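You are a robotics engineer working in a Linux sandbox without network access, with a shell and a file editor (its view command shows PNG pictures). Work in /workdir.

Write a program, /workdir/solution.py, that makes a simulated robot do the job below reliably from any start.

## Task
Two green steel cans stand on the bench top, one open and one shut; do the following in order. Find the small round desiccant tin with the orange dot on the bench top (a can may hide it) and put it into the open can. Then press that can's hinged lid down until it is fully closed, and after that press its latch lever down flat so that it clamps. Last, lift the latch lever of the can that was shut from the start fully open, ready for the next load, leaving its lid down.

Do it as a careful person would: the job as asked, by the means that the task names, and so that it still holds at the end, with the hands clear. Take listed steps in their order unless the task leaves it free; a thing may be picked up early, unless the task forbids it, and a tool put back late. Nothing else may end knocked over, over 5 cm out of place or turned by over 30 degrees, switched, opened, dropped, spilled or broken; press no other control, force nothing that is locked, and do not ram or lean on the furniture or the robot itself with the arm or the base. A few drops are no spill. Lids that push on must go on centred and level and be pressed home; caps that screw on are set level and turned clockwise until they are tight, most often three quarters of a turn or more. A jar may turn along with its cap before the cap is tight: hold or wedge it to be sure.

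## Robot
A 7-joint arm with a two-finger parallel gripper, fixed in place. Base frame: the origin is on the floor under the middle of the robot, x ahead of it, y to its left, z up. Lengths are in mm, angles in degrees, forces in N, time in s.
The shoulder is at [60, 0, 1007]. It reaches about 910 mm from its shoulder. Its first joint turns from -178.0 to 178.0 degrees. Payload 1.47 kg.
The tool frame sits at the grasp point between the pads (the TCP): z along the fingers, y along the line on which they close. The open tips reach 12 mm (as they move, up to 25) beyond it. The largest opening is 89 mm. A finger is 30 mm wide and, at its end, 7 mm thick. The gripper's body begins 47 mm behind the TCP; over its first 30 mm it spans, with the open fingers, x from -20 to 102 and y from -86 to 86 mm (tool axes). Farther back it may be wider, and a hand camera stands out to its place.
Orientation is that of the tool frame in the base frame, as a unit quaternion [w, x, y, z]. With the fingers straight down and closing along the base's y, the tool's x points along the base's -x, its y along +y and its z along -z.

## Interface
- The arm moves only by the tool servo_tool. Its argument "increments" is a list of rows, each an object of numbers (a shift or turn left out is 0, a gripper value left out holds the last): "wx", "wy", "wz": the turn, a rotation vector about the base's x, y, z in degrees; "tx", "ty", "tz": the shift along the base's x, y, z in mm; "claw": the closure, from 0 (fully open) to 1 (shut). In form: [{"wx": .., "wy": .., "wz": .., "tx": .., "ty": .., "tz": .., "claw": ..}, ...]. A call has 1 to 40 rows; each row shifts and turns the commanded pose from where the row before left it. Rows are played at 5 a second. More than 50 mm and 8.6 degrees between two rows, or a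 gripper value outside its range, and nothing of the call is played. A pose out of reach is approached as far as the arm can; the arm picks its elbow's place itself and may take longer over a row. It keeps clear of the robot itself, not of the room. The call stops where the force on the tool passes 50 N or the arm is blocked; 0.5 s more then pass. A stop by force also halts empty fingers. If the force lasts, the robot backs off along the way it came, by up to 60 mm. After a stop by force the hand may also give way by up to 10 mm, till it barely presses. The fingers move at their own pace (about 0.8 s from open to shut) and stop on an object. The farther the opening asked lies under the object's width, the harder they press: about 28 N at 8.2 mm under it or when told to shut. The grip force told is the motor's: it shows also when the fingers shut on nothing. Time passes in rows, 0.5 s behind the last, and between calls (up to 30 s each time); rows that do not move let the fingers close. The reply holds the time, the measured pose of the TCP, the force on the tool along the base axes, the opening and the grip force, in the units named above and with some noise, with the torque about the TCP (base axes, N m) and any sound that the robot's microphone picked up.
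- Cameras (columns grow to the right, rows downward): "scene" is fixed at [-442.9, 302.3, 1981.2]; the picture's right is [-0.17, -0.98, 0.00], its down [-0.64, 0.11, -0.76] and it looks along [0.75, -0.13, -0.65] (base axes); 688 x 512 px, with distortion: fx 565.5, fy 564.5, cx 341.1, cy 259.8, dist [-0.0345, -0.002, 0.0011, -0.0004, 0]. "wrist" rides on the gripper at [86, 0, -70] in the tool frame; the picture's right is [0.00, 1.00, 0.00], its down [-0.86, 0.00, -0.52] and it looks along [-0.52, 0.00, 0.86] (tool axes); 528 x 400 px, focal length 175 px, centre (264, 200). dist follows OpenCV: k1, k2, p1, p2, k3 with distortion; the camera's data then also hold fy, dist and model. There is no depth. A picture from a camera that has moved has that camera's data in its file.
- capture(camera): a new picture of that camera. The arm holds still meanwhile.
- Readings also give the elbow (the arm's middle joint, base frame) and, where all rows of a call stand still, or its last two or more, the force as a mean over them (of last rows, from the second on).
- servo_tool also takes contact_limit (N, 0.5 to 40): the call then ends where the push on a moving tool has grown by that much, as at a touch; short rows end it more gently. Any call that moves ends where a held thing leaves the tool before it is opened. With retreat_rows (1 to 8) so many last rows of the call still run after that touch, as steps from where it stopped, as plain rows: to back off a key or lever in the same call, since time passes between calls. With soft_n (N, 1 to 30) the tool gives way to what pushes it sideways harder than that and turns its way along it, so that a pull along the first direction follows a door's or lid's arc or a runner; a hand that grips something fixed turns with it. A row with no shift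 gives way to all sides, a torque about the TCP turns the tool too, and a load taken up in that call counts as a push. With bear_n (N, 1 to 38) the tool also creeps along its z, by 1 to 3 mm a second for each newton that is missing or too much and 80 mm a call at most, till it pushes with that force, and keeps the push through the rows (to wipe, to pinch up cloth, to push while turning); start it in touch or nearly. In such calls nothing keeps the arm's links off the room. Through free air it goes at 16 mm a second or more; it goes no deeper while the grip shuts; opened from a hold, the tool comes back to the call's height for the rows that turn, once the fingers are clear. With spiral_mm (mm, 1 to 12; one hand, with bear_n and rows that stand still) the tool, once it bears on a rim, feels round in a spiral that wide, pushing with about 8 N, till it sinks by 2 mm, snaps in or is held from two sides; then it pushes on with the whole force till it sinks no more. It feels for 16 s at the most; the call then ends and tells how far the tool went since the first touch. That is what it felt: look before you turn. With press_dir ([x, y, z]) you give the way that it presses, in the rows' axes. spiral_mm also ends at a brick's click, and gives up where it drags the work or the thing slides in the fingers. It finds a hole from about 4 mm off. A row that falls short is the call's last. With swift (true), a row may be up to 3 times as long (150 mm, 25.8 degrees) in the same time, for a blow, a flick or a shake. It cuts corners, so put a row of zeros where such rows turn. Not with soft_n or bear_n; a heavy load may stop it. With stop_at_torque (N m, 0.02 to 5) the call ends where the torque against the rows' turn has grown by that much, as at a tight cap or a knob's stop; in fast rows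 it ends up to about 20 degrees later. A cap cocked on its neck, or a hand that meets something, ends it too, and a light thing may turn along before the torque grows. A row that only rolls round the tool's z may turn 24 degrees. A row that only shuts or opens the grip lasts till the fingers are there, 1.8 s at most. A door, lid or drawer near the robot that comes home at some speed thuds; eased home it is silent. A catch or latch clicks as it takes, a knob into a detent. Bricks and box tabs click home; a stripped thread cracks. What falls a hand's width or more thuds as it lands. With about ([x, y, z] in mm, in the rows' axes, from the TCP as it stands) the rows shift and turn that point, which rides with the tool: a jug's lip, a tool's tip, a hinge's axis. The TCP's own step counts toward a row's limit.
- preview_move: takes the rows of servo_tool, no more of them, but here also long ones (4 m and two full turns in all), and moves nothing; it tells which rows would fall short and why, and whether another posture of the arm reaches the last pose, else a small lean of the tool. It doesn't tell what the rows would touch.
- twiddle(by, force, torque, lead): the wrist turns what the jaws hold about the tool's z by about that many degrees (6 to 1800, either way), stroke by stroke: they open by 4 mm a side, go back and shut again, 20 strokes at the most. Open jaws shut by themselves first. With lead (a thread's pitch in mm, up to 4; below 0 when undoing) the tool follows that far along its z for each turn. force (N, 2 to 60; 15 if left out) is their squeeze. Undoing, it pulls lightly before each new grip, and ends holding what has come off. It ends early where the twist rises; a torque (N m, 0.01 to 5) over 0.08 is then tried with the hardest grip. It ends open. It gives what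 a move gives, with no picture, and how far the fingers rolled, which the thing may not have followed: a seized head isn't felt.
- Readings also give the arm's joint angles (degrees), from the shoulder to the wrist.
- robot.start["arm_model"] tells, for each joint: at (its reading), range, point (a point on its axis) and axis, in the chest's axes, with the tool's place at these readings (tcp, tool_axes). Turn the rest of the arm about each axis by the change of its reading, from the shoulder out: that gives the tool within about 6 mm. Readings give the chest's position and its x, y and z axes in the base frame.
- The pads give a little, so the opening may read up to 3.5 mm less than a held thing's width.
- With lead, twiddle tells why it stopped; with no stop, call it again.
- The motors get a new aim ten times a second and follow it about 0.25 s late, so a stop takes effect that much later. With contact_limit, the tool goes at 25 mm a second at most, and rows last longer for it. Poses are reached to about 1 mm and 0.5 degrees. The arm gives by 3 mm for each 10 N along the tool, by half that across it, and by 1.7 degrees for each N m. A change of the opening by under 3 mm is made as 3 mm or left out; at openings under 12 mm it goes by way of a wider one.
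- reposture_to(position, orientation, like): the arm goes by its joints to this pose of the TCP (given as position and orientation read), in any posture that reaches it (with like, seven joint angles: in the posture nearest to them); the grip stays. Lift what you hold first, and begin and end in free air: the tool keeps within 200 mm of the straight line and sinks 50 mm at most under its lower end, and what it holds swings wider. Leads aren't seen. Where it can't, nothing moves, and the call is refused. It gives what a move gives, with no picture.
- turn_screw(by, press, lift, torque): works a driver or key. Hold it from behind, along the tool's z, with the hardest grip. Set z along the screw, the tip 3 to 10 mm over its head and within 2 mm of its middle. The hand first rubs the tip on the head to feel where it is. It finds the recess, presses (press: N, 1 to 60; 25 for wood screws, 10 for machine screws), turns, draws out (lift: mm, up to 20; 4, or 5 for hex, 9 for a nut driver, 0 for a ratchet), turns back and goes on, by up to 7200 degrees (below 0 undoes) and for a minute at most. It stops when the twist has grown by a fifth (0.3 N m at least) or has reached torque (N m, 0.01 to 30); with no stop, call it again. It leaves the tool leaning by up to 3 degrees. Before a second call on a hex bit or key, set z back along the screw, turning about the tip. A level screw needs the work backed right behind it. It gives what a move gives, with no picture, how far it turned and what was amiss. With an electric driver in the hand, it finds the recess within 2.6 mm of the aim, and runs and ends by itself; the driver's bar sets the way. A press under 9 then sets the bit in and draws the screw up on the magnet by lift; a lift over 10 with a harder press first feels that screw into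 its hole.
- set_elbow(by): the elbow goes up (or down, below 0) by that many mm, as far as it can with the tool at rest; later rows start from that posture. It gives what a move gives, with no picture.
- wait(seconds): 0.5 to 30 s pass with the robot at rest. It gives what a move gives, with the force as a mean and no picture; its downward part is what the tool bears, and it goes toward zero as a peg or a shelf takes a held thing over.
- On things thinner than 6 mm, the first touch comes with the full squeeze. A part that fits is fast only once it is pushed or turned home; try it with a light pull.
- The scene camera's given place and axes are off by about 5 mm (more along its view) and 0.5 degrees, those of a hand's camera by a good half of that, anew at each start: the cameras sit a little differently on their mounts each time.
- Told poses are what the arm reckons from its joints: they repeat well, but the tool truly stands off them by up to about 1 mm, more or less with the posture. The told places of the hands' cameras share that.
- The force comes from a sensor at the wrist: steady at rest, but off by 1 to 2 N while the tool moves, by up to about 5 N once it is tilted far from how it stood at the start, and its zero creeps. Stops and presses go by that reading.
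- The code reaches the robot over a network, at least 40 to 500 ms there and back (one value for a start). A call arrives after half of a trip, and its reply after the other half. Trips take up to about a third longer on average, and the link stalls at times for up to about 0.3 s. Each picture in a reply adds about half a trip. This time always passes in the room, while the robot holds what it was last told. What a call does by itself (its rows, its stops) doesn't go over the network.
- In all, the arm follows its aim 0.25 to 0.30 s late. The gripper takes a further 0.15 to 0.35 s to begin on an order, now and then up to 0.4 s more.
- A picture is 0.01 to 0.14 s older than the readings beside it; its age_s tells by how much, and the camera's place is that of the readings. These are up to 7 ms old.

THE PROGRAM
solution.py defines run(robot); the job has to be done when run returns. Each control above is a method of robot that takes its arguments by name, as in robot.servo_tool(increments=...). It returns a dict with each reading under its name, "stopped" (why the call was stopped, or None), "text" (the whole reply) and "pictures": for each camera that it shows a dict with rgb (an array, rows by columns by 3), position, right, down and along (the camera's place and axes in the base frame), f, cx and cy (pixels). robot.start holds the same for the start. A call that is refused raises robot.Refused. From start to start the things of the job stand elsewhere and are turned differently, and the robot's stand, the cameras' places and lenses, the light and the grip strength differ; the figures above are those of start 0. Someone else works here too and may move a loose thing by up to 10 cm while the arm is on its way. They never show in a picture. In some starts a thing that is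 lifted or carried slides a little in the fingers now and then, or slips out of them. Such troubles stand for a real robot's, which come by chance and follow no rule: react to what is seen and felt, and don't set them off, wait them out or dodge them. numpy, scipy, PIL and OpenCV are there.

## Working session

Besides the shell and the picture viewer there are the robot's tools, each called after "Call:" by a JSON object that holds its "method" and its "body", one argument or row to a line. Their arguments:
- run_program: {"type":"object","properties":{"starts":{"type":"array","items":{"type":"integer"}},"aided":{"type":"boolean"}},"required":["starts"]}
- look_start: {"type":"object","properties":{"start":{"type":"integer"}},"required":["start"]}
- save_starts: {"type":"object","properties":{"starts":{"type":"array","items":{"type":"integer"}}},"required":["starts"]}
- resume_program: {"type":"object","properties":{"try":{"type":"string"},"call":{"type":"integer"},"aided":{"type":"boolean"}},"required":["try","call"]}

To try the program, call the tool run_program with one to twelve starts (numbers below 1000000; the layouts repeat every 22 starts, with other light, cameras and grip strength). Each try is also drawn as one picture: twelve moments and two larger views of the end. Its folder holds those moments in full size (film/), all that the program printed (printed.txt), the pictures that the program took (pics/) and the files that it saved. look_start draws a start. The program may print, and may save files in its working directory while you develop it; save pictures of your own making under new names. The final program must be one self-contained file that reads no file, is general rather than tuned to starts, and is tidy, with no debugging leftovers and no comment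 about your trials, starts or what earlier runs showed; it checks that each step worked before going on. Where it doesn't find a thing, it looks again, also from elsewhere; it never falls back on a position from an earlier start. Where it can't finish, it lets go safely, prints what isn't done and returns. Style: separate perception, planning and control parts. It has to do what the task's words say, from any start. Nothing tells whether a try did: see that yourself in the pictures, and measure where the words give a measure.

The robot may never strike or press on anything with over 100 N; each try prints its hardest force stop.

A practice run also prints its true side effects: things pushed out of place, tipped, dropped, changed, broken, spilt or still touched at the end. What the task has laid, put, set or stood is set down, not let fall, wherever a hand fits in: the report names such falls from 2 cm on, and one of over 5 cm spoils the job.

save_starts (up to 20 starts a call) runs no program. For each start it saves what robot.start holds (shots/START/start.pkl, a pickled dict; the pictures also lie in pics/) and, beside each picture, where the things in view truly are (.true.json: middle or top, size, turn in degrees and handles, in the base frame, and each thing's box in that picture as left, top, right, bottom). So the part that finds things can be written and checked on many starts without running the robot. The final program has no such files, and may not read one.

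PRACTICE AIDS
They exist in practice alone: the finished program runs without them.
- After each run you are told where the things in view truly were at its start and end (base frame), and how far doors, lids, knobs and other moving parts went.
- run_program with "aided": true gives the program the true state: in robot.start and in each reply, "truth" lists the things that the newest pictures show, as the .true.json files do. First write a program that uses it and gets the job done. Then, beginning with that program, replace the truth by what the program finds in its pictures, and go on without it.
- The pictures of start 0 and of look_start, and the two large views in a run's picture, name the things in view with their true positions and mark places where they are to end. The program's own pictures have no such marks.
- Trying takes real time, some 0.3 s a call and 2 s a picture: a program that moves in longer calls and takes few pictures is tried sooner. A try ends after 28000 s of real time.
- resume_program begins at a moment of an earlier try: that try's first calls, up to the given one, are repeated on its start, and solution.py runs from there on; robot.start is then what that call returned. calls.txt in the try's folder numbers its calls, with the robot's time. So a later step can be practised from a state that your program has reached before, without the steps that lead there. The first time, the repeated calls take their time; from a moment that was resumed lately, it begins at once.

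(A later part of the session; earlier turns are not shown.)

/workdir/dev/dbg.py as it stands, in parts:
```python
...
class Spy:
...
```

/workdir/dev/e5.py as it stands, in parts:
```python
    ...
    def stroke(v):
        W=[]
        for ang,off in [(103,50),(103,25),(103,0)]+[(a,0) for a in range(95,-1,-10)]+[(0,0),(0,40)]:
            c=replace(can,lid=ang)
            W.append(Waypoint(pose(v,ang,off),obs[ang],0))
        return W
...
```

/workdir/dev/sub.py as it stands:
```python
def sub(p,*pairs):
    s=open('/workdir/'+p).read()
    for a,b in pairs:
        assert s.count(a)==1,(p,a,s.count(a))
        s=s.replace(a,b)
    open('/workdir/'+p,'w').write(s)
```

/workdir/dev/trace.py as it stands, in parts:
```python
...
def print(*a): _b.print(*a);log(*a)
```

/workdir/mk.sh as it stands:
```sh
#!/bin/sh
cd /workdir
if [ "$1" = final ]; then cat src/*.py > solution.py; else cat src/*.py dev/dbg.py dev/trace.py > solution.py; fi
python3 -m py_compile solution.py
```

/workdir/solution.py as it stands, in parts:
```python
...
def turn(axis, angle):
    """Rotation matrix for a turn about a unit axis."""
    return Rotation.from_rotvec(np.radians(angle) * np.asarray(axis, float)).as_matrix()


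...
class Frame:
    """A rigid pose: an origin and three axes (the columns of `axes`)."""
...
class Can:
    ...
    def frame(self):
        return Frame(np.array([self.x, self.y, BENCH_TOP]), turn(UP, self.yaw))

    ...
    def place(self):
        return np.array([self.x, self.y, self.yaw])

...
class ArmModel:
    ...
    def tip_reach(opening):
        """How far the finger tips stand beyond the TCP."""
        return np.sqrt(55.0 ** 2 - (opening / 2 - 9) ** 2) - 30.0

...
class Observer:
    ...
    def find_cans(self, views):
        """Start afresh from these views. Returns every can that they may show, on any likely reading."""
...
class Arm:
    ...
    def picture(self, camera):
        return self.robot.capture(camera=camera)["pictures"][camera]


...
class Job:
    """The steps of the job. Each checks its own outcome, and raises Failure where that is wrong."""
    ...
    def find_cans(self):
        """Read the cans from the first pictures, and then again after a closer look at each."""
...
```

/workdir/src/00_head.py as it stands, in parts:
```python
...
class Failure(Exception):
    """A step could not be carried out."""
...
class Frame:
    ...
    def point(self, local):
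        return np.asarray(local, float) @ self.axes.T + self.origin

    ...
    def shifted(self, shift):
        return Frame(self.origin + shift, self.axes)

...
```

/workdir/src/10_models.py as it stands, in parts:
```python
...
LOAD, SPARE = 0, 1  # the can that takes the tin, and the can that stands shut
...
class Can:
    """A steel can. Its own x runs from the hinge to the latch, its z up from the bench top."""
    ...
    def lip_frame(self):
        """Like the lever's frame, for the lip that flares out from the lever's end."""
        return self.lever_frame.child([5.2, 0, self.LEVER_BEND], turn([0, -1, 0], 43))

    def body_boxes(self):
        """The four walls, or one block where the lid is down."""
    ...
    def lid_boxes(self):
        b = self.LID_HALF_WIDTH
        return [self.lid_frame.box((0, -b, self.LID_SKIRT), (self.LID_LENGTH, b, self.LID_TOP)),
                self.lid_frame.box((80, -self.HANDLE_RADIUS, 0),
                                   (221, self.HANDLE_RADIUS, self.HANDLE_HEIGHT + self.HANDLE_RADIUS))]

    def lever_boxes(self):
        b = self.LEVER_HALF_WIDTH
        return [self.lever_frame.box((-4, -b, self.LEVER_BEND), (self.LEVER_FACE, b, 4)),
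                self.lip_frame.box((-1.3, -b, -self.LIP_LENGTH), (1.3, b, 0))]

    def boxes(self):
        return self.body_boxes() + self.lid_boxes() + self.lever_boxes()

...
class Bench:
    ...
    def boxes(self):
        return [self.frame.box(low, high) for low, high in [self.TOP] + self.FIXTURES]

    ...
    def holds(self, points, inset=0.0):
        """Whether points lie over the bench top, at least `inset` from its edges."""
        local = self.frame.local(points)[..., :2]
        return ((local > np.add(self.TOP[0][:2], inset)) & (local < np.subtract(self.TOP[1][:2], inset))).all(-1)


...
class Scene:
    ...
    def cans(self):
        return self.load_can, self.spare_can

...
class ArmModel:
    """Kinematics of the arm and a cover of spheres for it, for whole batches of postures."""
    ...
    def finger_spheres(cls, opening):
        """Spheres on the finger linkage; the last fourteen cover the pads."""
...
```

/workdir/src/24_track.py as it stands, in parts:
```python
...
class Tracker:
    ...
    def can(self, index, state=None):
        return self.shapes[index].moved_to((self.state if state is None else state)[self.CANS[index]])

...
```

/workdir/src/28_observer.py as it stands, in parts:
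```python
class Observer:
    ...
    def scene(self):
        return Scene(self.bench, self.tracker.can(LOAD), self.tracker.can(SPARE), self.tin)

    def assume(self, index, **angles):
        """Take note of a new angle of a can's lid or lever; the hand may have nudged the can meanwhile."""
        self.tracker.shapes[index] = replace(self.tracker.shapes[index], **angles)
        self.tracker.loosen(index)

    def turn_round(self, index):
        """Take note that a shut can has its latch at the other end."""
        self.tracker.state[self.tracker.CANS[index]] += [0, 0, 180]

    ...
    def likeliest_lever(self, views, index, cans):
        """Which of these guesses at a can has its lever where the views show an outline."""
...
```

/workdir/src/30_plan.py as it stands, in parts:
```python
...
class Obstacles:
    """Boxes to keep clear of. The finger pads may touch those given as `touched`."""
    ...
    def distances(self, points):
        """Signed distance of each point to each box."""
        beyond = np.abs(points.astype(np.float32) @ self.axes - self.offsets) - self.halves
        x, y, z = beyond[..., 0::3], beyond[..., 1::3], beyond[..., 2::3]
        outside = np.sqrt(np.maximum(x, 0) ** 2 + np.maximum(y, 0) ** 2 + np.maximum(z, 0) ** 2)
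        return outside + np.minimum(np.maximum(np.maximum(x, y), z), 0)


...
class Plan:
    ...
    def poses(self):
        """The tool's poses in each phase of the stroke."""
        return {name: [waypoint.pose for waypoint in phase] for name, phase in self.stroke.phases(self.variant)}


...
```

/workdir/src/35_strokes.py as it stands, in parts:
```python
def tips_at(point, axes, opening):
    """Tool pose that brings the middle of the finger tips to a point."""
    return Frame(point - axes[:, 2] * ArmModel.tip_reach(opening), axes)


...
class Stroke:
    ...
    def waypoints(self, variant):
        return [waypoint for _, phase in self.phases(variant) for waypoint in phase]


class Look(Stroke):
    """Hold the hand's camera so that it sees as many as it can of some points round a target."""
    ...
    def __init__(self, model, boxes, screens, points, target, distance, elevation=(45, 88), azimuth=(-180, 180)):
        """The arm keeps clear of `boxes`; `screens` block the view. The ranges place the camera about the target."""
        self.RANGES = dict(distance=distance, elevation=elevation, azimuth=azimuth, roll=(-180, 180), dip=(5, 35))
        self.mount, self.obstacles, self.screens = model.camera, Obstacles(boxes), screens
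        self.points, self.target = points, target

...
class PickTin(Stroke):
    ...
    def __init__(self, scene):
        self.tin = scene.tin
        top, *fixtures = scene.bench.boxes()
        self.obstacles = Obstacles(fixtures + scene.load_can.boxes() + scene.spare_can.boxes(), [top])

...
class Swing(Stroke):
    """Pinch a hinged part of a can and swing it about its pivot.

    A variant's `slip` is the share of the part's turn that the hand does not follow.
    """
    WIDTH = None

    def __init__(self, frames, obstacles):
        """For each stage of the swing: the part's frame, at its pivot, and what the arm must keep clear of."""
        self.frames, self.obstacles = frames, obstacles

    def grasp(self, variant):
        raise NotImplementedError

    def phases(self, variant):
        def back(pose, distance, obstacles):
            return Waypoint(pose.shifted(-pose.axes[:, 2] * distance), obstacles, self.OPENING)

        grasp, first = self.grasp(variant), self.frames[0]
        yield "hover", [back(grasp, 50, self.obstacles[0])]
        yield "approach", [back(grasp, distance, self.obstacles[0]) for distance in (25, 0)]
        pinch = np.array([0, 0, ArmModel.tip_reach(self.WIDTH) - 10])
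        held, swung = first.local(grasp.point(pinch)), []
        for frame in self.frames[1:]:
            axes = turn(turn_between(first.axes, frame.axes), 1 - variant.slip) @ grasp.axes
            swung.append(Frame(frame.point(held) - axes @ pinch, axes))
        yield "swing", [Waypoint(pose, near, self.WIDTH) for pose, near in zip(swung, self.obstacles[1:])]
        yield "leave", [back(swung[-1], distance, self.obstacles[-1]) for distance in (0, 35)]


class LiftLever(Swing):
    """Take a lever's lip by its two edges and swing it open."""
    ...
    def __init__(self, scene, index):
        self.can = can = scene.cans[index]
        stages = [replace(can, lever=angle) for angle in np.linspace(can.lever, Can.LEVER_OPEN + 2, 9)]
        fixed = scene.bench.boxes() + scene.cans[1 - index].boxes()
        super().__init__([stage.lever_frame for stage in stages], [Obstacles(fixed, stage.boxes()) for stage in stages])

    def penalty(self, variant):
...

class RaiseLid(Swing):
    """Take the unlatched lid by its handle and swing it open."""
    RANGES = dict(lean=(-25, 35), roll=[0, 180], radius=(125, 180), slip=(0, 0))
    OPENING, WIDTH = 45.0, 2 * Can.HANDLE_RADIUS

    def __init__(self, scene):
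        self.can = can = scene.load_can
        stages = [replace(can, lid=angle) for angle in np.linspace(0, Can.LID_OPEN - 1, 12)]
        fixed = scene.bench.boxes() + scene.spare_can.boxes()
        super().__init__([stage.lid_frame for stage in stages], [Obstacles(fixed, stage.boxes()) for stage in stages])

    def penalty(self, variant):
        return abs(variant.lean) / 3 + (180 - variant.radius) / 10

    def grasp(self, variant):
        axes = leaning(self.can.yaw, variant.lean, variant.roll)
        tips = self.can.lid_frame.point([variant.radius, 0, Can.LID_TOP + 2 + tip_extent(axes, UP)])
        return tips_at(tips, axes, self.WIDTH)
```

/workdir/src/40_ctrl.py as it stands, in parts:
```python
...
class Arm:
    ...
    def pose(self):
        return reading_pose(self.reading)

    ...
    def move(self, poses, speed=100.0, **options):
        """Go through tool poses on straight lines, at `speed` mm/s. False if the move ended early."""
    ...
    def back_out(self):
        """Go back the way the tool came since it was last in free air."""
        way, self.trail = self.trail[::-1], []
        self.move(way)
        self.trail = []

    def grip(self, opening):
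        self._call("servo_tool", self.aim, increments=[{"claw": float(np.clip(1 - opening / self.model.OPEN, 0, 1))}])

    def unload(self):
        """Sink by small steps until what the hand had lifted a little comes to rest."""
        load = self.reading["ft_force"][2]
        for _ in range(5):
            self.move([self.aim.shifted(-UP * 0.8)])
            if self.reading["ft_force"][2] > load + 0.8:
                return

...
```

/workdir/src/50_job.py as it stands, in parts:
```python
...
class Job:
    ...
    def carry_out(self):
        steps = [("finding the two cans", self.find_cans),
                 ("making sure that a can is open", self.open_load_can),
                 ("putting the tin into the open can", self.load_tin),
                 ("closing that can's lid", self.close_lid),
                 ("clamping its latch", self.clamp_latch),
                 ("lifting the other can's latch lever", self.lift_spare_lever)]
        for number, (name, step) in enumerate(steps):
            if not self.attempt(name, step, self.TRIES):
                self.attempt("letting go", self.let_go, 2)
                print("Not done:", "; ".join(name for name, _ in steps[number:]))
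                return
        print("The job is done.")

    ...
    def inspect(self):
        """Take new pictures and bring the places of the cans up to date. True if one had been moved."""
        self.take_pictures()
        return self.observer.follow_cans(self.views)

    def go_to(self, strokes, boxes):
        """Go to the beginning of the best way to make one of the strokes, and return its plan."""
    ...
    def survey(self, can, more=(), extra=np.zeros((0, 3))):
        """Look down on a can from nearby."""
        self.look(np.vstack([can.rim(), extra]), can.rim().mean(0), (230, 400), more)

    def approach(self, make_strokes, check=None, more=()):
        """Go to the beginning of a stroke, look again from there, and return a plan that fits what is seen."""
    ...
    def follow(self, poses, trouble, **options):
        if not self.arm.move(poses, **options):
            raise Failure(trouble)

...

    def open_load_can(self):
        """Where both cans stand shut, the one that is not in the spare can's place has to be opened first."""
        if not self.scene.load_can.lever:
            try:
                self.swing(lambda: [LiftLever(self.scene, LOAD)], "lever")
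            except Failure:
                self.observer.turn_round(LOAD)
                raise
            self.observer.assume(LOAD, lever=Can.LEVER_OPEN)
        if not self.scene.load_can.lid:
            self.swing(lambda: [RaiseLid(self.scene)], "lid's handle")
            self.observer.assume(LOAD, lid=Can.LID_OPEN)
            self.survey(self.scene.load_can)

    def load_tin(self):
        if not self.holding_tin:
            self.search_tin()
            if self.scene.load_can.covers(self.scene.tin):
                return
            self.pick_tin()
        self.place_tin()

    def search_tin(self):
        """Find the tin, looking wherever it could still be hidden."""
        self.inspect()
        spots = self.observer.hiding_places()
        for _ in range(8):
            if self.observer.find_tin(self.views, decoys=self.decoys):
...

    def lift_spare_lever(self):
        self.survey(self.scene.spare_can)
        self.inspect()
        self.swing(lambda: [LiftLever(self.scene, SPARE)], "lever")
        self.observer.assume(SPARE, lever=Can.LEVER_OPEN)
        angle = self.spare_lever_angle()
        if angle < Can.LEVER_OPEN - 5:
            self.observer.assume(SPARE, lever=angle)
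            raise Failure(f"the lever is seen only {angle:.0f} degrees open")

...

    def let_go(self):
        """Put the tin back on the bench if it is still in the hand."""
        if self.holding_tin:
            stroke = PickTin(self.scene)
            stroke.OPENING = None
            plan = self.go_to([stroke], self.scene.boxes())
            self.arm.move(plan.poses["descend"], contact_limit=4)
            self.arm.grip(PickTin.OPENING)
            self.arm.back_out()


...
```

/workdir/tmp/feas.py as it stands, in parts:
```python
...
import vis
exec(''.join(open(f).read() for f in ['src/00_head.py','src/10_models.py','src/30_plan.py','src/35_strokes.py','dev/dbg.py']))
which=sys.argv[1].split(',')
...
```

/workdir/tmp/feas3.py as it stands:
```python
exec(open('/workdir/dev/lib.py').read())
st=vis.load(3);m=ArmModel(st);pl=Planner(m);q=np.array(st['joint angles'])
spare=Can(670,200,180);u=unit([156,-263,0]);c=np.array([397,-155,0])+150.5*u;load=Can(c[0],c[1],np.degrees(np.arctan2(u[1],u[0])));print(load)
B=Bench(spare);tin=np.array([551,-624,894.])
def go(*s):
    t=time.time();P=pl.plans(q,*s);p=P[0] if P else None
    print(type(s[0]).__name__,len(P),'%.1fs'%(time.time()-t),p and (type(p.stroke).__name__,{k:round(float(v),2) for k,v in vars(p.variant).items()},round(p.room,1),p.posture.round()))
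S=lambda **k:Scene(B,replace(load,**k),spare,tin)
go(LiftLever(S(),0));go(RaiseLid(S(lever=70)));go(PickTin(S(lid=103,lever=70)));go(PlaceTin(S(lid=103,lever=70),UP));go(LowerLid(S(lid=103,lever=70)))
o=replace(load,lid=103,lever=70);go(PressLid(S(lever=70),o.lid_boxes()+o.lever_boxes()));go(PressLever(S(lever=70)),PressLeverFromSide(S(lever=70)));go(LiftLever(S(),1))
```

View /workdir/runs/020_start3/pics/000_scene.png

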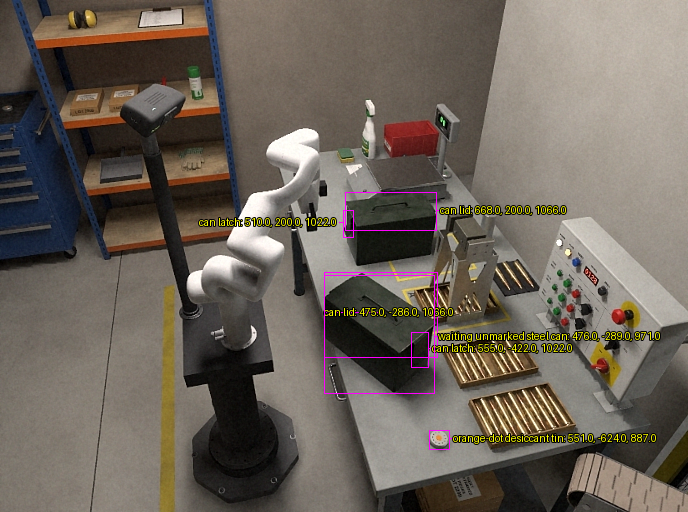

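```bash
cd /workdir && cat > tmp/e1.py <<'EOF'
exec(open('/workdir/dev/sub.py').read())
sub('src/35_strokes.py',
('''        fixed = scene.bench.boxes() + scene.cans[1 - index].boxes()
        super().__init__([stage.lever_frame for stage in stages], [Obstacles(fixed, stage.boxes()) for stage in stages])
''','''        fixed = scene.bench.boxes() + scene.cans[1 - index].boxes() + can.body_boxes() + can.lid_boxes()
        super().__init__([stage.lever_frame for stage in stages],
                         [Obstacles(fixed, stage.lever_boxes()) for stage in stages])
'''),
('''class RaiseLid(Swing):''','''class LiftLeverFromSide(LiftLever):
    """For a lever that faces away: reach round the can's corner and take the lip by its two faces."""
    RANGES = dict(side=[1, -1], camera=[1, -1], slant=(0, 70), shift=(0, 7), slip=(0, 0))
    OPENING, WIDTH, DEPTH = 15.0, 2.6, 14.0

    def penalty(self, variant):
        return 40 + variant.shift

    def grasp(self, variant):
        slant = np.radians(variant.slant)
        fingers = np.array([0, -variant.side * np.cos(slant), np.sin(slant)])
        closing = np.array([variant.camera, 0.0, 0.0])
        corner = np.array([0, variant.side * Can.LEVER_HALF_WIDTH, -Can.LIP_LENGTH - variant.shift])
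        lip, axes = self.can.lip_frame, np.column_stack([np.cross(closing, fingers), closing, fingers])
        return tips_at(lip.point(corner + fingers * self.DEPTH), lip.axes @ axes, self.WIDTH)


class RaiseLid(Swing):'''))
EOF
python3 tmp/e1.py; cat > tmp/feas3b.py <<'EOF'
exec(open('/workdir/tmp/feas3.py').read().split('go(LiftLever(S(),0))')[0])
go(LiftLeverFromSide(S(),0));go(LiftLeverFromSide(S(),0));go(LiftLever(S(),1));go(LiftLeverFromSide(S(),1))
s=LiftLeverFromSide(S(),0)
for slant in (0,10,20,30,40,50):
  for cam in(1,-1):
    v=SimpleNamespace(side=-1,camera=cam,slant=slant,shift=3,slip=0)
    out=[]
    for w in s.waypoints(v):
        cov=ArmModel.HAND+ArmModel.finger_spheres(w.opening)
        C=w.pose.point([c for c,_ in cov]);R=np.array([r for _,r in cov])
        g=w.obstacles.distances(C)-R[:,None];g[-14:,w.obstacles.solid:]=99
        i,j=np.unravel_index(g.argmin(),g.shape);out.append('%.0f(%d,%d)'%(g.min(),i,j))
    print(slant,cam,' '.join(out))
EOF
python3 tmp/feas3b.py
```

```text
Can(x=np.float64(473.77921738348346), y=np.float64(-284.44188571702665), yaw=np.float64(-59.32545134014614), lid=0.0, lever=0.0)
LiftLeverFromSide 0 3.1s None
LiftLeverFromSide 0 3.1s None
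LiftLever 484 0.9s ('LiftLever', {'lean': 60.55, 'roll': 180.0, 'slip': 0.0}, 12.0, array([ 86., -43., -40., 155., -99.,  60., -75.]))
LiftLeverFromSide 0 3.6s None
0 1 8(29,17) -0(19,17) -9(18,17) 6(17,17) 16(16,21) 16(19,21) 16(16,21) 16(19,21) 16(16,21) 16(19,21) 16(19,21) 18(19,21) 50(19,21)
0 -1 8(20,17) -0(16,17) -9(15,17) 6(14,17) 16(19,21) 16(16,21) 16(19,21) 16(16,21) 16(19,21) 16(16,21) 16(16,21) 18(16,21) 50(16,21)
10 1 13(29,17) 6(19,17) -3(18,17) 13(17,17) 16(16,21) 16(19,21) 16(19,21) 16(16,21) 16(16,21) 16(16,21) 16(19,21) 19(19,21) 51(19,21)
10 -1 -3(13,0) -0(13,0) -3(15,17) 13(14,17) 16(19,21) 16(16,21) 16(16,21) 16(19,21) 16(19,21) 16(19,21) 16(16,21) 19(16,21) 51(16,21)
20 1 3(0,0) 9(0,0) -1(17,17) 17(16,21) 17(19,21) 17(16,21) 17(19,21) 17(19,21) 17(19,21) 17(19,21) 17(19,21) 19(19,21) 51(19,21)
20 -1 -18(13,0) -11(13,0) -5(13,0) 13(13,0) 17(16,21) 17(16,21) 17(16,21) 17(16,21) 17(16,21) 17(16,21) 17(16,21) 19(16,21) 51(16,21)
30 1 -24(0,0) -15(0,0) -6(0,0) 6(1,0) 17(16,21) 17(19,21) 17(16,21) 17(16,21) 17(16,21) 17(19,21) 17(16,21) 19(19,21) 52(16,21)
30 -1 -29(13,0) -20(13,0) -11(13,0) 8(13,0) 17(19,21) 17(16,21) 17(19,21) 17(19,21) 17(19,21) 17(16,21) 17(19,21) 19(16,21) 52(19,21)
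40 1 -48(0,0) -36(0,0) -24(0,0) -9(1,0) 8(1,0) 17(16,21) 17(16,21) 17(16,21) 17(16,21) 17(19,21) 17(19,21) 20(19,21) 52(16,21)
40 -1 -48(0,0) -36(0,0) -24(0,0) -7(0,0) 15(0,0) 17(16,21) 17(19,21) 17(19,21) 17(19,21) 17(16,21) 17(16,21) 20(16,21) 52(19,21)
50 1 -56(3,0) -54(0,0) -40(0,0) -22(1,0) -3(1,0) 18(19,21) 18(16,21) 18(16,21) 18(16,21) 18(19,21) 18(19,21) 20(19,21) 52(16,21)
50 -1 -56(2,0) -54(0,0) -40(0,0) -20(0,0) 4(0,0) 18(16,21) 18(19,21) 18(19,21) 18(16,21) 18(16,21) 18(16,21) 20(16,21) 52(19,21)
```

```bash
cd /workdir && cat > tmp/e1.py <<'EOF'
exec(open('/workdir/dev/sub.py').read())
sub('src/35_strokes.py',
('''slant=(0, 70), shift=(0, 7), slip=(0, 0))
    OPENING, WIDTH, DEPTH = 15.0, 2.6, 14.0

    def penalty(self, variant):
        return 40 + variant.shift
''','''slant=(0, 40), tilt=(0, 16), shift=(0, 8), slip=(0, 0))
    OPENING, WIDTH, DEPTH = 16.0, 4.0, 14.0

    def penalty(self, variant):
        return 40 + variant.shift + variant.tilt / 2
'''),
('''        slant = np.radians(variant.slant)
        fingers = np.array([0, -variant.side * np.cos(slant), np.sin(slant)])
        closing = np.array([variant.camera, 0.0, 0.0])
        corner = np.array([0, variant.side * Can.LEVER_HALF_WIDTH, -Can.LIP_LENGTH - variant.shift])
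        lip, axes = self.can.lip_frame, np.column_stack([np.cross(closing, fingers), closing, fingers])
        return tips_at(lip.point(corner + fingers * self.DEPTH), lip.axes @ axes, self.WIDTH)
''','''        slant, tilt = np.radians([variant.slant, variant.tilt])
        inward, outward = np.array([0, -variant.side * np.cos(slant), np.sin(slant)]), np.array([1.0, 0, 0])
        fingers = inward * np.cos(tilt) - outward * np.sin(tilt)
        closing = variant.camera * (inward * np.sin(tilt) + outward * np.cos(tilt))
        corner = np.array([0, variant.side * Can.LEVER_HALF_WIDTH, -Can.LIP_LENGTH - variant.shift])
        tips = corner + inward * self.DEPTH / 2 + fingers * self.DEPTH / 2
        lip, axes = self.can.lip_frame, np.column_stack([np.cross(closing, fingers), closing, fingers])
        return tips_at(lip.point(tips), lip.axes @ axes, self.WIDTH)
'''))
EOF
python3 tmp/e1.py; cat > tmp/feas3b.py <<'EOF'
exec(open('/workdir/tmp/feas3.py').read().split('go(LiftLever(S(),0))')[0])
go(LiftLeverFromSide(S(),0));go(LiftLeverFromSide(S(),0));go(LiftLever(S(),0),LiftLeverFromSide(S(),0))
s=LiftLeverFromSide(S(),0)
for slant in (0,10,20,30):
  for tilt in(5,10,15):
    v=SimpleNamespace(side=-1,camera=1,slant=slant,shift=4,slip=0,tilt=tilt)
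    out=[]
    for w in s.waypoints(v):
        cov=ArmModel.HAND+ArmModel.finger_spheres(w.opening)
        C=w.pose.point([c for c,_ in cov]);R=np.array([r for _,r in cov])
        g=w.obstacles.distances(C)-R[:,None];g[-14:,w.obstacles.solid:]=99
        i,j=np.unravel_index(g.argmin(),g.shape);out.append('%.0f(%d,%d)'%(g.min(),i,j))
    print(slant,tilt,' '.join(out))
EOF
python3 tmp/feas3b.py
```

```text
Can(x=np.float64(473.77921738348346), y=np.float64(-284.44188571702665), yaw=np.float64(-59.32545134014614), lid=0.0, lever=0.0)
LiftLeverFromSide 1213 2.9s ('LiftLeverFromSide', {'side': -1.0, 'camera': -1.0, 'slant': 1.85, 'tilt': 12.39, 'shift': 8.0, 'slip': 0.0}, 4.4, array([-51.,  74., -58.,  48., 128., 129.,  28.]))
LiftLeverFromSide 1341 2.9s ('LiftLeverFromSide', {'side': -1.0, 'camera': -1.0, 'slant': 0.0, 'tilt': 14.67, 'shift': 8.0, 'slip': 0.0}, 5.1, array([-90.,  73.,  57.,  48.,  26.,  91.,  37.]))
LiftLever 1277 3.4s ('LiftLeverFromSide', {'side': -1.0, 'camera': -1.0, 'slant': 0.77, 'tilt': 13.22, 'shift': 7.99, 'slip': 0.0}, 4.4, array([-51.,  72., -57.,  48., 125., 128.,  27.]))
0 5 11(29,17) 4(19,17) -5(18,17) 12(17,17) 16(19,21) 16(19,21) 16(19,21) 16(19,21) 16(19,21) 16(19,21) 16(19,21) 18(19,21) 50(19,21)
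0 10 14(29,17) 8(19,17) -1(18,17) 16(13,18) 16(13,18) 16(19,21) 16(19,21) 16(19,21) 16(19,21) 16(19,21) 16(19,21) 18(19,21) 50(19,21)
0 15 17(29,17) 12(19,17) 3(18,17) 14(13,18) 14(13,18) 14(13,18) 14(13,18) 14(13,18) 14(13,18) 15(13,18) 15(13,18) 15(13,18) 48(13,18)
10 5 16(29,17) 10(19,17) 1(18,17) 17(19,21) 17(19,21) 17(19,21) 17(19,21) 17(19,21) 17(19,21) 17(19,21) 17(19,21) 19(19,21) 51(19,21)
10 10 19(29,17) 13(29,17) 5(18,17) 17(19,21) 17(19,21) 17(19,21) 17(19,21) 17(19,21) 17(19,21) 17(19,21) 17(19,21) 19(19,21) 51(19,21)
10 15 23(29,17) 15(29,17) 7(29,17) 17(19,21) 17(19,21) 17(19,21) 17(19,21) 17(19,21) 17(19,21) 17(19,21) 17(19,21) 19(19,21) 51(19,21)
20 5 15(3,0) 14(29,17) 6(17,17) 17(19,21) 17(19,21) 17(19,21) 17(19,21) 17(19,21) 17(19,21) 17(19,21) 17(19,21) 20(19,21) 52(19,21)
20 10 25(29,17) 16(29,17) 7(29,17) 17(19,21) 17(19,21) 17(19,21) 17(19,21) 17(19,21) 17(19,21) 17(19,21) 17(19,21) 19(19,21) 52(19,21)
20 15 28(29,17) 17(29,17) 7(29,17) 17(19,21) 17(19,21) 17(19,21) 17(19,21) 17(19,21) 17(19,21) 17(19,21) 17(19,21) 19(19,21) 52(19,21)
30 5 -10(0,0) -3(0,0) 5(0,0) 17(1,0) 18(19,21) 18(19,21) 18(19,21) 18(19,21) 18(19,21) 18(19,21) 18(19,21) 20(19,21) 52(19,21)
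30 10 3(1,0) 9(1,0) 6(29,17) 18(19,21) 18(19,21) 18(19,21) 18(19,21) 18(19,21) 18(19,21) 18(19,21) 18(19,21) 20(19,21) 52(19,21)
30 15 17(1,0) 20(29,17) 7(29,17) 18(19,21) 18(19,21) 18(19,21) 18(19,21) 18(19,21) 18(19,21) 18(19,21) 18(19,21) 20(19,21) 52(19,21)
```

```bash
cd /workdir && cat > tmp/e1.py <<'EOF'
exec(open('/workdir/dev/sub.py').read())
s=open('/workdir/src/50_job.py').read()
a=s.index('    def open_load_can(self):');b=s.index('    def load_tin(self):')
s=s[:a]+'''    def open_load_can(self):
        """Where both cans stand shut, the one that is not in the spare can's place has to be opened first."""
        if self.scene.load_can.lever < Can.LEVER_OPEN:
            try:
                self.lift_lever(LOAD)
            except Failure:
                if not self.scene.load_can.lever:
                    self.observer.turn_round(LOAD)
                raise
        if not self.scene.load_can.lid:
            self.raise_lid()

    def raise_lid(self):
        plan = self.pinch(lambda: [RaiseLid(self.scene)], "lid's handle")
        raised = self.arm.move(plan.poses["swing"], 25, contact_limit=15)
        held = self.arm.holds(RaiseLid.WIDTH)
        if raised:
            self.arm.unload()
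        elif held:
            self.arm.back_out()
        self.release(plan)
        if not (raised and held):
            raise Failure("the lid did not swing open")
        self.observer.assume(LOAD, lid=Can.LID_OPEN)
        self.survey(self.scene.load_can)

'''+s[b:]
a=s.index('    def lift_spare_lever(self):');b=s.index('    def let_go(self):')
s=s[:a]+'''    def lift_lever(self, index):
        self.survey(self.scene.cans[index])
        self.inspect()
        plan = self.pinch(lambda: [LiftLever(self.scene, index), LiftLeverFromSide(self.scene, index)], "lever")
        self.arm.move(plan.poses["swing"], 25, contact_limit=15)
        self.release(plan)
        self.observer.assume(index, lever=Can.LEVER_OPEN)
        angle = self.lever_angle(index)
        if angle < Can.LEVER_OPEN - 5:
            self.observer.assume(index, lever=angle)
            raise Failure(f"the lever is seen only {angle:.0f} degrees open")

    def lever_angle(self, index):
        """Look at a shut can's lever from aslant, and measure how far it stands open."""
        can = self.scene.cans[index]
        swept = [replace(can, lever=angle) for angle in (0, 35, Can.LEVER_OPEN)]
        points = np.vstack([c.lip_frame.point([(4, y, -Can.LIP_LENGTH) for y in (-28, 28)]) for c in swept])
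        boxes = self.scene.boxes() + [box for c in swept for box in c.lever_boxes()]
        screens = self.scene.cans[1 - index].boxes() + can.body_boxes() + can.lid_boxes()
        self.go_to([Look(self.model, boxes, screens, points, points.mean(0), (160, 300), (30, 65),
                         (can.yaw + side - 25, can.yaw + side + 25)) for side in (-80, 80)], boxes)
        self.inspect()
        guesses = [replace(self.scene.cans[index], lever=angle) for angle in np.arange(0.0, Can.LEVER_OPEN + 1, 2)]
        return self.observer.likeliest_lever(self.views, index, guesses).lever

    def pinch(self, make_strokes, part):
        """Take hold of a hinged part, and return the plan for swinging it."""
        plan = self.approach(make_strokes)
        self.follow(plan.poses["approach"], f"the fingers met something at the {part}", contact_limit=5)
        self.arm.grip(0)
        if not self.arm.holds(plan.stroke.WIDTH):
            self.arm.grip(plan.stroke.OPENING)
            raise Failure(f"the fingers missed the {part}")
        self.arm.trail = []
        return plan

    def release(self, plan):
        self.arm.grip(plan.stroke.OPENING)
        self.arm.move([self.arm.aim.shifted(-self.arm.aim.axes[:, 2] * Swing.LEAVE)], 50)
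        self.arm.trail = []

'''+s[b:]
s=s.replace('''self.lift_spare_lever)]''','''lambda: self.lift_lever(SPARE))]''')
open('/workdir/src/50_job.py','w').write(s)
sub('src/35_strokes.py',('''    WIDTH = None
''','''    WIDTH, LEAVE = None, 35.0
'''),('for distance in (0, 35)]','for distance in (0, self.LEAVE)]'))
EOF
python3 tmp/e1.py; ./mk.sh
```

```text
(no output)
```

Call:
{"method": "run_program", "body": {
  "starts": [3,18]
}}

```text
start 3: the program ran to its end; ended at 271 s after 142 calls; force stops 0; side effects: none; picture: runs/021_start3/film.png
truly, at the start (base frame, mm): orange-dot desiccant tin middle [551.0, -624.0, 887.0], turned -141.0 degrees; can lid middle [475.0, -286.0, 1066.0], turned to -0.0 degrees (shut 0.0, open 103.0); can latch middle [555.0, -422.0, 1022.0], turned to 0.0 degrees (shut 0.0, open 70.0); can latch middle [510.0, 200.0, 1022.0], turned to -0.0 degrees (shut 0.0, open 70.0); waiting unmarked steel can middle [476.0, -289.0, 971.0], turned -150.0 degrees; can lid middle [668.0, 200.0, 1066.0], turned to -0.0 degrees (shut 0.0, open 103.0)
truly, at the end (base frame, mm): can lid middle [473.0, -287.0, 1066.0], turned to -0.0 degrees (shut 0.0, open 103.0); can latch middle [553.0, -423.0, 1022.0], turned to -0.0 degrees (shut 0.0, open 70.0); can latch middle [474.0, 200.0, 1052.0], turned to 67.4 degrees (shut 0.0, open 70.0); can lid middle [668.0, 200.0, 1066.0], turned to -0.0 degrees (shut 0.0, open 103.0); lot 2210 steel can middle [666.0, 200.0, 971.0], turned 90.0 degrees
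truly, parts that move: can lid turns from 0 (shut) to 103 (open) degrees: -0 at the start, -0 to 103 on the way, 103 at the end; can latch turns from 0 (shut) to 70 (open) degrees: 0 at the start, 0 to 70 on the way, 70 at the end; can latch turns from 0 (shut) to 70 (open) degrees: -0 at the start, -0 to 67.4 on the way, 67.4 at the end; can lid turns from 0 (shut) to 103 (open) degrees: -0 at the start, -0 to 0.5 on the way, -0 at the end; can lid turns from 0 (shut) to 103 (open) degrees: -0 at the start, -0 to 103 on the way, -0 at the end; reset button slides from 0 (shut) to 4 (open) mm: -0 at the start, -0 to -0 on the way, -0 at the end; counter zero button slides from 0 (shut) to 4 (open) mm: -0 at the start, -0 to -0 on the way, -0 at the end; right bench drawer slides from 0 (shut) to 360 (open) mm: 0 at the start, 0 to 0 on the way, 0 at the end
The job is done.
refused 0

start 18: the program ran to its end; ended at 200 s after 107 calls; force stops 0; side effects: none; picture: runs/021_start18/film.png
truly, at the start (base frame, mm): orange-dot desiccant tin middle [773.0, -21.0, 887.0], turned -115.0 degrees; waiting unmarked steel can top [440.0, 317.0, 883.0], turned -48.0 degrees; can lid middle [298.0, 190.0, 1209.0], turned to 103.0 degrees (shut 0.0, open 103.0); can latch middle [274.0, 169.0, 1401.0], turned to 70.0 degrees (shut 0.0, open 70.0); can latch middle [326.0, 467.0, 1022.0], turned to -0.0 degrees (shut 0.0, open 70.0); waiting unmarked steel can middle [443.0, 320.0, 971.0], turned -48.0 degrees
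truly, at the end (base frame, mm): can lid middle [442.0, 317.0, 1066.0], turned to -0.0 degrees (shut 0.0, open 103.0); can latch middle [560.0, 421.0, 1022.0], turned to -0.0 degrees (shut 0.0, open 70.0); can latch middle [300.0, 442.0, 1053.0], turned to 68.9 degrees (shut 0.0, open 70.0); can lid middle [437.0, 579.0, 1066.0], turned to -0.0 degrees (shut 0.0, open 103.0); waiting unmarked steel can middle [444.0, 319.0, 971.0], turned -49.0 degrees; lot 2210 steel can middle [435.0, 577.0, 971.0], turned 135.0 degrees; bench scale tare button middle [206.0, 800.0, 944.0], slid to -0.0 (shut 0.0, open 2.0)
truly, parts that move: can lid turns from 0 (shut) to 103 (open) degrees: 103 at the start, -0 to 103 on the way, -0 at the end; can latch turns from 0 (shut) to 70 (open) degrees: 70 at the start, 70 to 70 on the way, 70 at the end; can latch turns from 0 (shut) to 70 (open) degrees: -0 at the start, -0 to -0 on the way, 0 at the end; can lid turns from 0 (shut) to 103 (open) degrees: 103 at the start, -0 to 103 on the way, -0 at the end; can lid turns from 0 (shut) to 103 (open) degrees: -0 at the start, -0 to 0.3 on the way, -0 at the end; right bench drawer slides from 0 (shut) to 360 (open) mm: 0 at the start, 0 to 0 on the way, 0 at the end; can latch turns from 0 (shut) to 70 (open) degrees: 68 at the start, 68 to 68 on the way, 68 at the end; can latch turns from 0 (shut) to 70 (open) degrees: 45.2 at the start, 0 to 45.2 on the way, -0 at the end
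The job is done.
refused 0
```

```bash
cd /workdir && cut -c1-230 runs/021_start3/trace.txt | grep -v "^#[0-9]* repos" | grep -v "^#[0-9]* captu" | tail -75
```

```text
#48 servo t96 [ 360.2  -91.8 1234. ] F [2.4 1.8 0. ] op 8.0 28.6 q [-1, -62, 19, 156, -80, 66, 98]   []
#49 servo t97 [ 360.2  -91.8 1234. ] F [ 2.4  1.5 -0.1] op 8.0 27.9 q [-1, -62, 18, 156, -80, 66, 98]   []
#50 servo t98 [ 360.   -91.5 1233.9] F [0.7 0.5 1.6] op 8.0 27.5 q [-1, -62, 19, 156, -80, 67, 98]   []
#51 servo t100 [ 360.1  -91.6 1233.9] F [ 0.3 -0.2 -0.5] op 44.8 0.0 q [-1, -62, 19, 156, -80, 67, 98]   []
#52 servo t102 [ 342.8  -62.2 1229.4] F [ 0.4 -0.6 -0.4] op 44.8 0.0 q [2, -64, 25, 156, -73, 71, 96]   []
  plans 229 0.4s Look dista=264 eleva=57 azimu=-116 roll=-114 dip=16 room 74.4 score 56 [-78, 16, 37, 55, 11, 111, 56]
#58 servo t112 [ 428.6 -314.4 1247. ] F [-0.7 -0.2 -0.2] op 88.8 0.1 q [-75, 16, 33, 55, 13, 111, 56]   []
  follow 2.0s  [ 472.4 -286.5  -59.1] lid 103 +-0.9 [ 668.8  200.6 -179.9] lid 0 +-1.6 cam [1.5 2.4 1.4]
  find_tin True [ 550.1 -624.8  894. ]
  plans 178 0.2s PickTin headi=150 lean=26 room 25.5 score 58 [-73, 49, 33, 59, -17, 53, -18]
#61 servo t116 [ 428.6 -314.4 1247. ] F [-0.6 -0.3 -0.3] op 72.0 0.0 q [-75, 16, 33, 55, 13, 111, 56]   []
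  follow 1.8s  [ 471.5 -285.2  -59.3] lid 103 +-1.1 [ 668.8  200.3 -179.9] lid 0 +-1.7 cam [1.6 2.3 1.5]
  find_tin True [ 550.5 -625.1  894. ]
  adjust PickTin headi=147 lean=25 room 21.1 score 62 [-71, 49, 30, 58, -16, 54, -15]
#71 servo t127 [ 523.3 -608.   972.3] F [-0.2 -0.4 -0.3] op 72.0 0.1 q [-71, 48, 30, 59, -16, 53, -15]   []
#72 servo t131 [ 549.  -623.4  909.5] F [ 0.  -0.4  0.2] op 72.0 0.1 q [-66, 59, 27, 50, -17, 51, -16]   []
#73 servo t132 [ 549.1 -623.6  909.3] F [-0.3 -0.4 -0.4] op 50.8 28.1 q [-66, 59, 27, 49, -17, 52, -16]   []
#74 servo t134 [ 531.  -611.8  953.5] F [-0.2 -0.4 -1.1] op 50.8 27.1 q [-69, 51, 28, 56, -15, 53, -16]   []
  plans 236 0.4s PlaceTin along=-51 end=0 side=-1 slant=30 pitch=13 room 8.9 score 63 [-73, 36, 67, 55, -25, 117, -109]
  follow 1.8s  [ 472.9 -284.3  -59.2] lid 103 +-0.9 [ 669.   200.6 -179.9] lid 0 +-1.8 cam [1.1 2.3 1.7]
  adjust PlaceTin along=-56 end=0 side=-1 slant=29 pitch=13 room 9.0 score 68 [-74, 34, 67, 57, -24, 115, -110]
#79 servo t143 [ 475.3 -287.7 1136.6] F [-0.6 -0.3 -0.8] op 50.8 28.2 q [-74, 34, 67, 57, -24, 116, -110]   []
#80 servo t152 [ 451.6 -248.2  937.4] F [-0.5 -0.3 -0.8] op 50.8 27.1 q [-99, 27, 74, 108, -19, 77, -109]   []
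#81 servo t154 [ 449.5 -244.2  918.5] F [-0.3 -0.6 -0.7] op 50.8 27.7 q [-99, 28, 74, 110, -20, 74, -108]  ['stopped in row 9: the force on the tool changed by as much a'] []
#82 servo t156 [ 449.6 -244.2  918.6] F [-0.5 -0.3 -0.1] op 58.4 0.1 q [-99, 28, 74, 110, -20, 74, -108]   []
#83 servo t160 [ 474.8 -288.1 1136.5] F [-0.4 -0.5 -0.5] op 58.4 0.1 q [-75, 33, 66, 59, -22, 114, -110]   []
  follow 1.7s  [ 473.2 -284.6  -59.2] lid 103 +-0.9 [ 669.1  200.8 -180. ] lid 0 +-1.9 cam [0.9 2.2 1.8]
  find_tin True [ 446.  -247.1  894. ]
  plans 284 1.0s LowerLid side=-1 camer=1 radiu=276 first=1 last=-0 tilt=4 room 13.8 score 69 [-123, -34, 8, 127, 90, 143, 73]
#86 servo t164 [ 474.8 -288.1 1136.4] F [-0.4 -0.6 -0.4] op 62.4 0.1 q [-75, 33, 66, 59, -22, 114, -110]   []
  follow 2.3s  [ 472.7 -284.3  -59. ] lid 103 +-0.8 [ 669.   201.1 -179.8] lid 0 +-1.6 cam [0.9 2.1 1.8]
  adjust LowerLid side=-1 camer=1 radiu=276 first=0 last=-0 tilt=4 room 13.8 score 80 [-116, -33, 4, 127, 88, 140, 72]
#92 servo t174 [ 236.8 -172.9 1329.9] F [-0.1 -0.4 -1. ] op 62.4 0.1 q [-116, -33, 4, 127, 88, 140, 73]   []
#93 servo t178 [ 288.8 -142.  1329.1] F [-0.1 -0.1 -0.7] op 62.4 0.0 q [-113, -42, 8, 133, 95, 134, 77]   []
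#94 servo t179 [ 288.6 -142.1 1329. ] F [-0.1 -0.3 -1. ] op 36.4 0.1 q [-113, -42, 8, 134, 95, 134, 77]   []
#95 servo t187 [ 460.8 -435.7 1097.1] F [-0.3  0.1 -4.1] op 36.8 1.4 q [-97, 32, 33, 89, 67, 88, 149]   []
#96 servo t190 [ 431.9 -453.2 1097.6] F [ 0.1 -0.3 -1. ] op 36.4 0.1 q [-99, 34, 32, 87, 66, 92, 149]  ['heard: thud'] []
#97 servo t191 [ 413.6 -464.4 1112.7] F [ 0.  -0.1 -1.1] op 36.4 0.0 q [-100, 34, 31, 84, 65, 95, 152]   []
  plans 209 0.4s Look dista=325 eleva=55 azimu=-168 roll=-82 dip=20 room 101.7 score 76 [-98, 5, 48, 60, 18, 106, 132]
#98 servo t193 [ 413.8 -463.8 1112.4] F [ 0.1  0.1 -1. ] op 88.4 0.1 q [-100, 34, 31, 84, 65, 95, 151]   []
  follow 2.5s  [ 473.  -286.3  -59.1] lid 0 +-1.0 [ 668.7  201.2 -179.7] lid 0 +-1.3 cam [0.9 2.2 1.8]
  plans 249 0.1s PressLid headi=153 lean=5 room 19.2 score 70 [-68, 37, 61, 49, -34, 102, 2]
#102 servo t200 [ 399.8 -310.8 1306.5] F [ 0.1 -0.5 -0.2] op 0.0 22.4 q [-99, 6, 49, 60, 18, 106, 133]   []
  follow 2.0s  [ 472.5 -285.5  -59.4] lid 0 +-0.6 [ 669.   202.2 -179.8] lid 0 +-1.2 cam [0.9 2.1 1.8]
  adjust PressLid headi=154 lean=5 room 19.5 score 76 [-68, 38, 61, 48, -35, 103, 1]
#109 servo t209 [ 525.3 -377.3 1149.1] F [-0.1 -0.3 -0.3] op 0.0 22.7 q [-68, 38, 61, 48, -35, 103, 1]   []
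#110 servo t211 [ 525.6 -376.8 1123.9] F [-0.2 -0.6 -0.1] op 0.0 22.9 q [-74, 36, 63, 58, -32, 97, 2]   []
#111 servo t214 [ 525.3 -377.3 1093.2] F [-0.1 -0.4  0.4] op 0.0 22.5 q [-78, 34, 63, 67, -31, 90, 3]  ['stopped in row 15: the force on the tool changed by as much '] []
#112 servo t218 [ 525.8 -377.1 1147.8] F [ 0.1 -0.3 -0.9] op 0.0 22.7 q [-68, 37, 59, 49, -32, 102, 0]   []
  plans 323 1.5s PressLeverFromSide swing=87 lean=57 roll=103 rock=14 radiu=50 acros=16 side=-1 flip=0 room 12.2 score 49 [-85, 56, 70, 50, 0, 73, 19]
#113 servo t221 [ 525.8 -376.8 1148. ] F [ 0.1 -0.3 -0.3] op 88.4 0.0 q [-68, 37, 59, 49, -32, 102, 0]   []
  follow 2.1s  [ 471.8 -285.6  -59.5] lid 0 +-0.9 [ 669.   202.2 -179.8] lid 0 +-1.5 cam [1.  2.1 1.8]
  adjust PressLeverFromSide swing=87 lean=57 roll=103 rock=14 radiu=50 acros=16 side=-1 flip=0 room 12.1 score 52 [-85, 55, 68, 50, 2, 73, 18]
#120 servo t229 [ 583.1 -472.9 1141.5] F [-0.1 -0.1 -0.8] op 88.4 0.1 q [-85, 55, 68, 51, 2, 72, 18]   []
#121 servo t233 [ 571.1 -452.3 1064.6] F [ 0.2 -0.2 -0.9] op 88.4 0.0 q [-90, 56, 66, 63, 6, 71, 21]   []
#122 servo t235 [ 566.6 -444.9 1061.2] F [ 1.  -1.  -0.7] op 88.4 0.0 q [-92, 55, 66, 66, 7, 70, 21]  ['heard: click', 'stopped in row 9: the force on the tool changed by as much a'] []
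#123 servo t237 [ 553.1 -461.9 1089.2] F [ 0.2 -0.2 -0.6] op 88.4 0.0 q [-89, 56, 65, 55, 7, 78, 23]   []
  plans 239 0.4s Look dista=317 eleva=52 azimu=-96 roll=112 dip=23 room 42.2 score 77 [-61, 34, 71, 66, 12, 90, -56]
  follow 2.0s  [ 471.8 -285.7  -59.5] lid 0 +-2.1 [ 669.3  201.5 -179.7] lid 0 +-0.9 cam [1.  2.1 1.9]
  plans 402 0.8s LiftLever lean=60 roll=180 slip=0 room 12.0 score 57 [-104, 38, 147, 155, -96, 52, -75]
#128 servo t246 [ 620.4    7.1 1211.3] F [-0.1 -0.1 -0.8] op 79.6 0.0 q [-61, 34, 72, 66, 12, 90, -56]   []
  follow 1.9s  [ 471.8 -285.6  -59.6] lid 0 +-1.7 [ 671.5  201.4 -179.8] lid 0 +-0.9 cam [1.  2.  1.7]
  adjust LiftLever lean=60 roll=180 slip=0 room 12.0 score 67 [-99, 40, 143, 154, -97, 55, -76]
#133 servo t253 [ 449.7  200.9 1021.5] F [ 0.5 -0.2 -0.7] op 79.6 0.1 q [-99, 40, 143, 154, -97, 55, -76]   []
#134 servo t256 [492.7 200.9 995.8] F [ 0.9  0.1 -0.9] op 79.6 0.0 q [-96, 30, 133, 149, -105, 47, -70]   []
#135 servo t258 [492.8 200.5 996.1] F [ 0.3 -1.3 -0.2] op 56.0 28.0 q [-96, 30, 133, 149, -105, 47, -70]   []
#136 servo t264 [ 442.9  200.4 1065.5] F [-2.6 -1.2 -3.3] op 56.0 28.1 q [-60, 26, 101, 100, -18, 92, -135]   []
#137 servo t265 [ 444.   200.3 1066. ] F [ 0.1 -0.7 -0.7] op 79.6 0.0 q [-60, 26, 102, 101, -18, 92, -135]   []
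#138 servo t267 [ 449.3  199.9 1100.2] F [ 0.3 -0.9 -0.3] op 79.6 0.1 q [-56, 24, 99, 93, -18, 98, -136]   []
  plans 352 0.3s Look dista=197 eleva=63 azimu=-239 roll=-95 dip=25 room 70.6 score 78 [-57, 12, 103, 89, -32, 99, -83]
#139 servo t268 [ 449.3  200.  1100.2] F [ 0.3 -0.4 -0.7] op 88.4 0.0 q [-56, 24, 99, 93, -18, 98, -136]   []
  follow 2.3s  [ 472.5 -286.   -59.7] lid 0 +-1.1 [ 669.8  201.8 -179.8] lid 0 +-0.8 cam [1.  2.  1.7]
  lever 1 66.0 -179.81314569403196
The job is done.
refused 0
```

View /workdir/runs/021_start3/film.png

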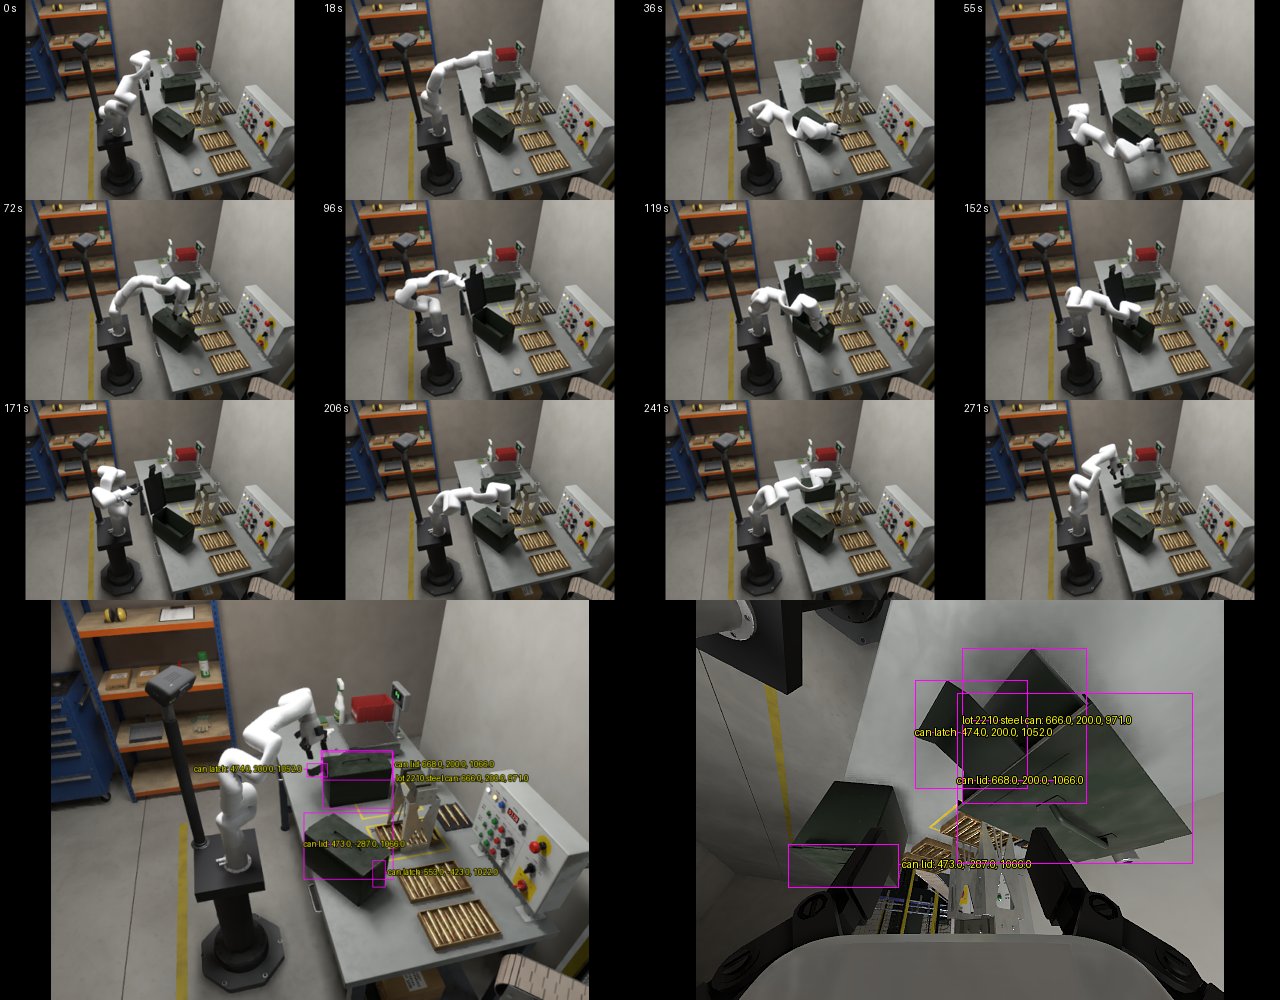

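```bash
cd /workdir && cat > tmp/probe1.py <<'EOF'
def run(robot):
    spy=_SPY[0]=Spy(robot,False)
    job=Job(spy);job.find_cans();arm=job.arm
    job.survey(job.scene.spare_can);job.inspect()
    plan=job.pinch(lambda:[LiftLever(job.scene,SPARE)],'lever')
    def rep(tag):
        F=arm.reading['ft_force'];T=arm.reading['torque']
        arm.picture('wrist');c=job.scene.spare_can
        print(tag,F,T,[(t['name'][4:],t['now']) for t in spy.truth if t['name'].startswith('can l') and np.linalg.norm(np.array(t['pivot'][:2])-c.place[:2])<170])
    P=plan.poses['swing']
    arm.move(P[:4],25,contact_limit=15);rep('half')
    arm.move(P[4:],25,contact_limit=15);rep('end')
    ax=-job.scene.spare_can.frame.axes[:,1];pin=np.array([0,0,ArmModel.tip_reach(57)-10]);e=P[-1];c=e.point(pin)
    for a in (4,8,12,16):
        A=turn(ax,a)@e.axes;arm.move([Frame(c-A@pin,A)],25);rep('twist %d'%a)
    job.release(plan);rep('released')
EOF
cat src/*.py dev/dbg.py dev/trace.py tmp/probe1.py > solution.py
```

```text
(no output)
```

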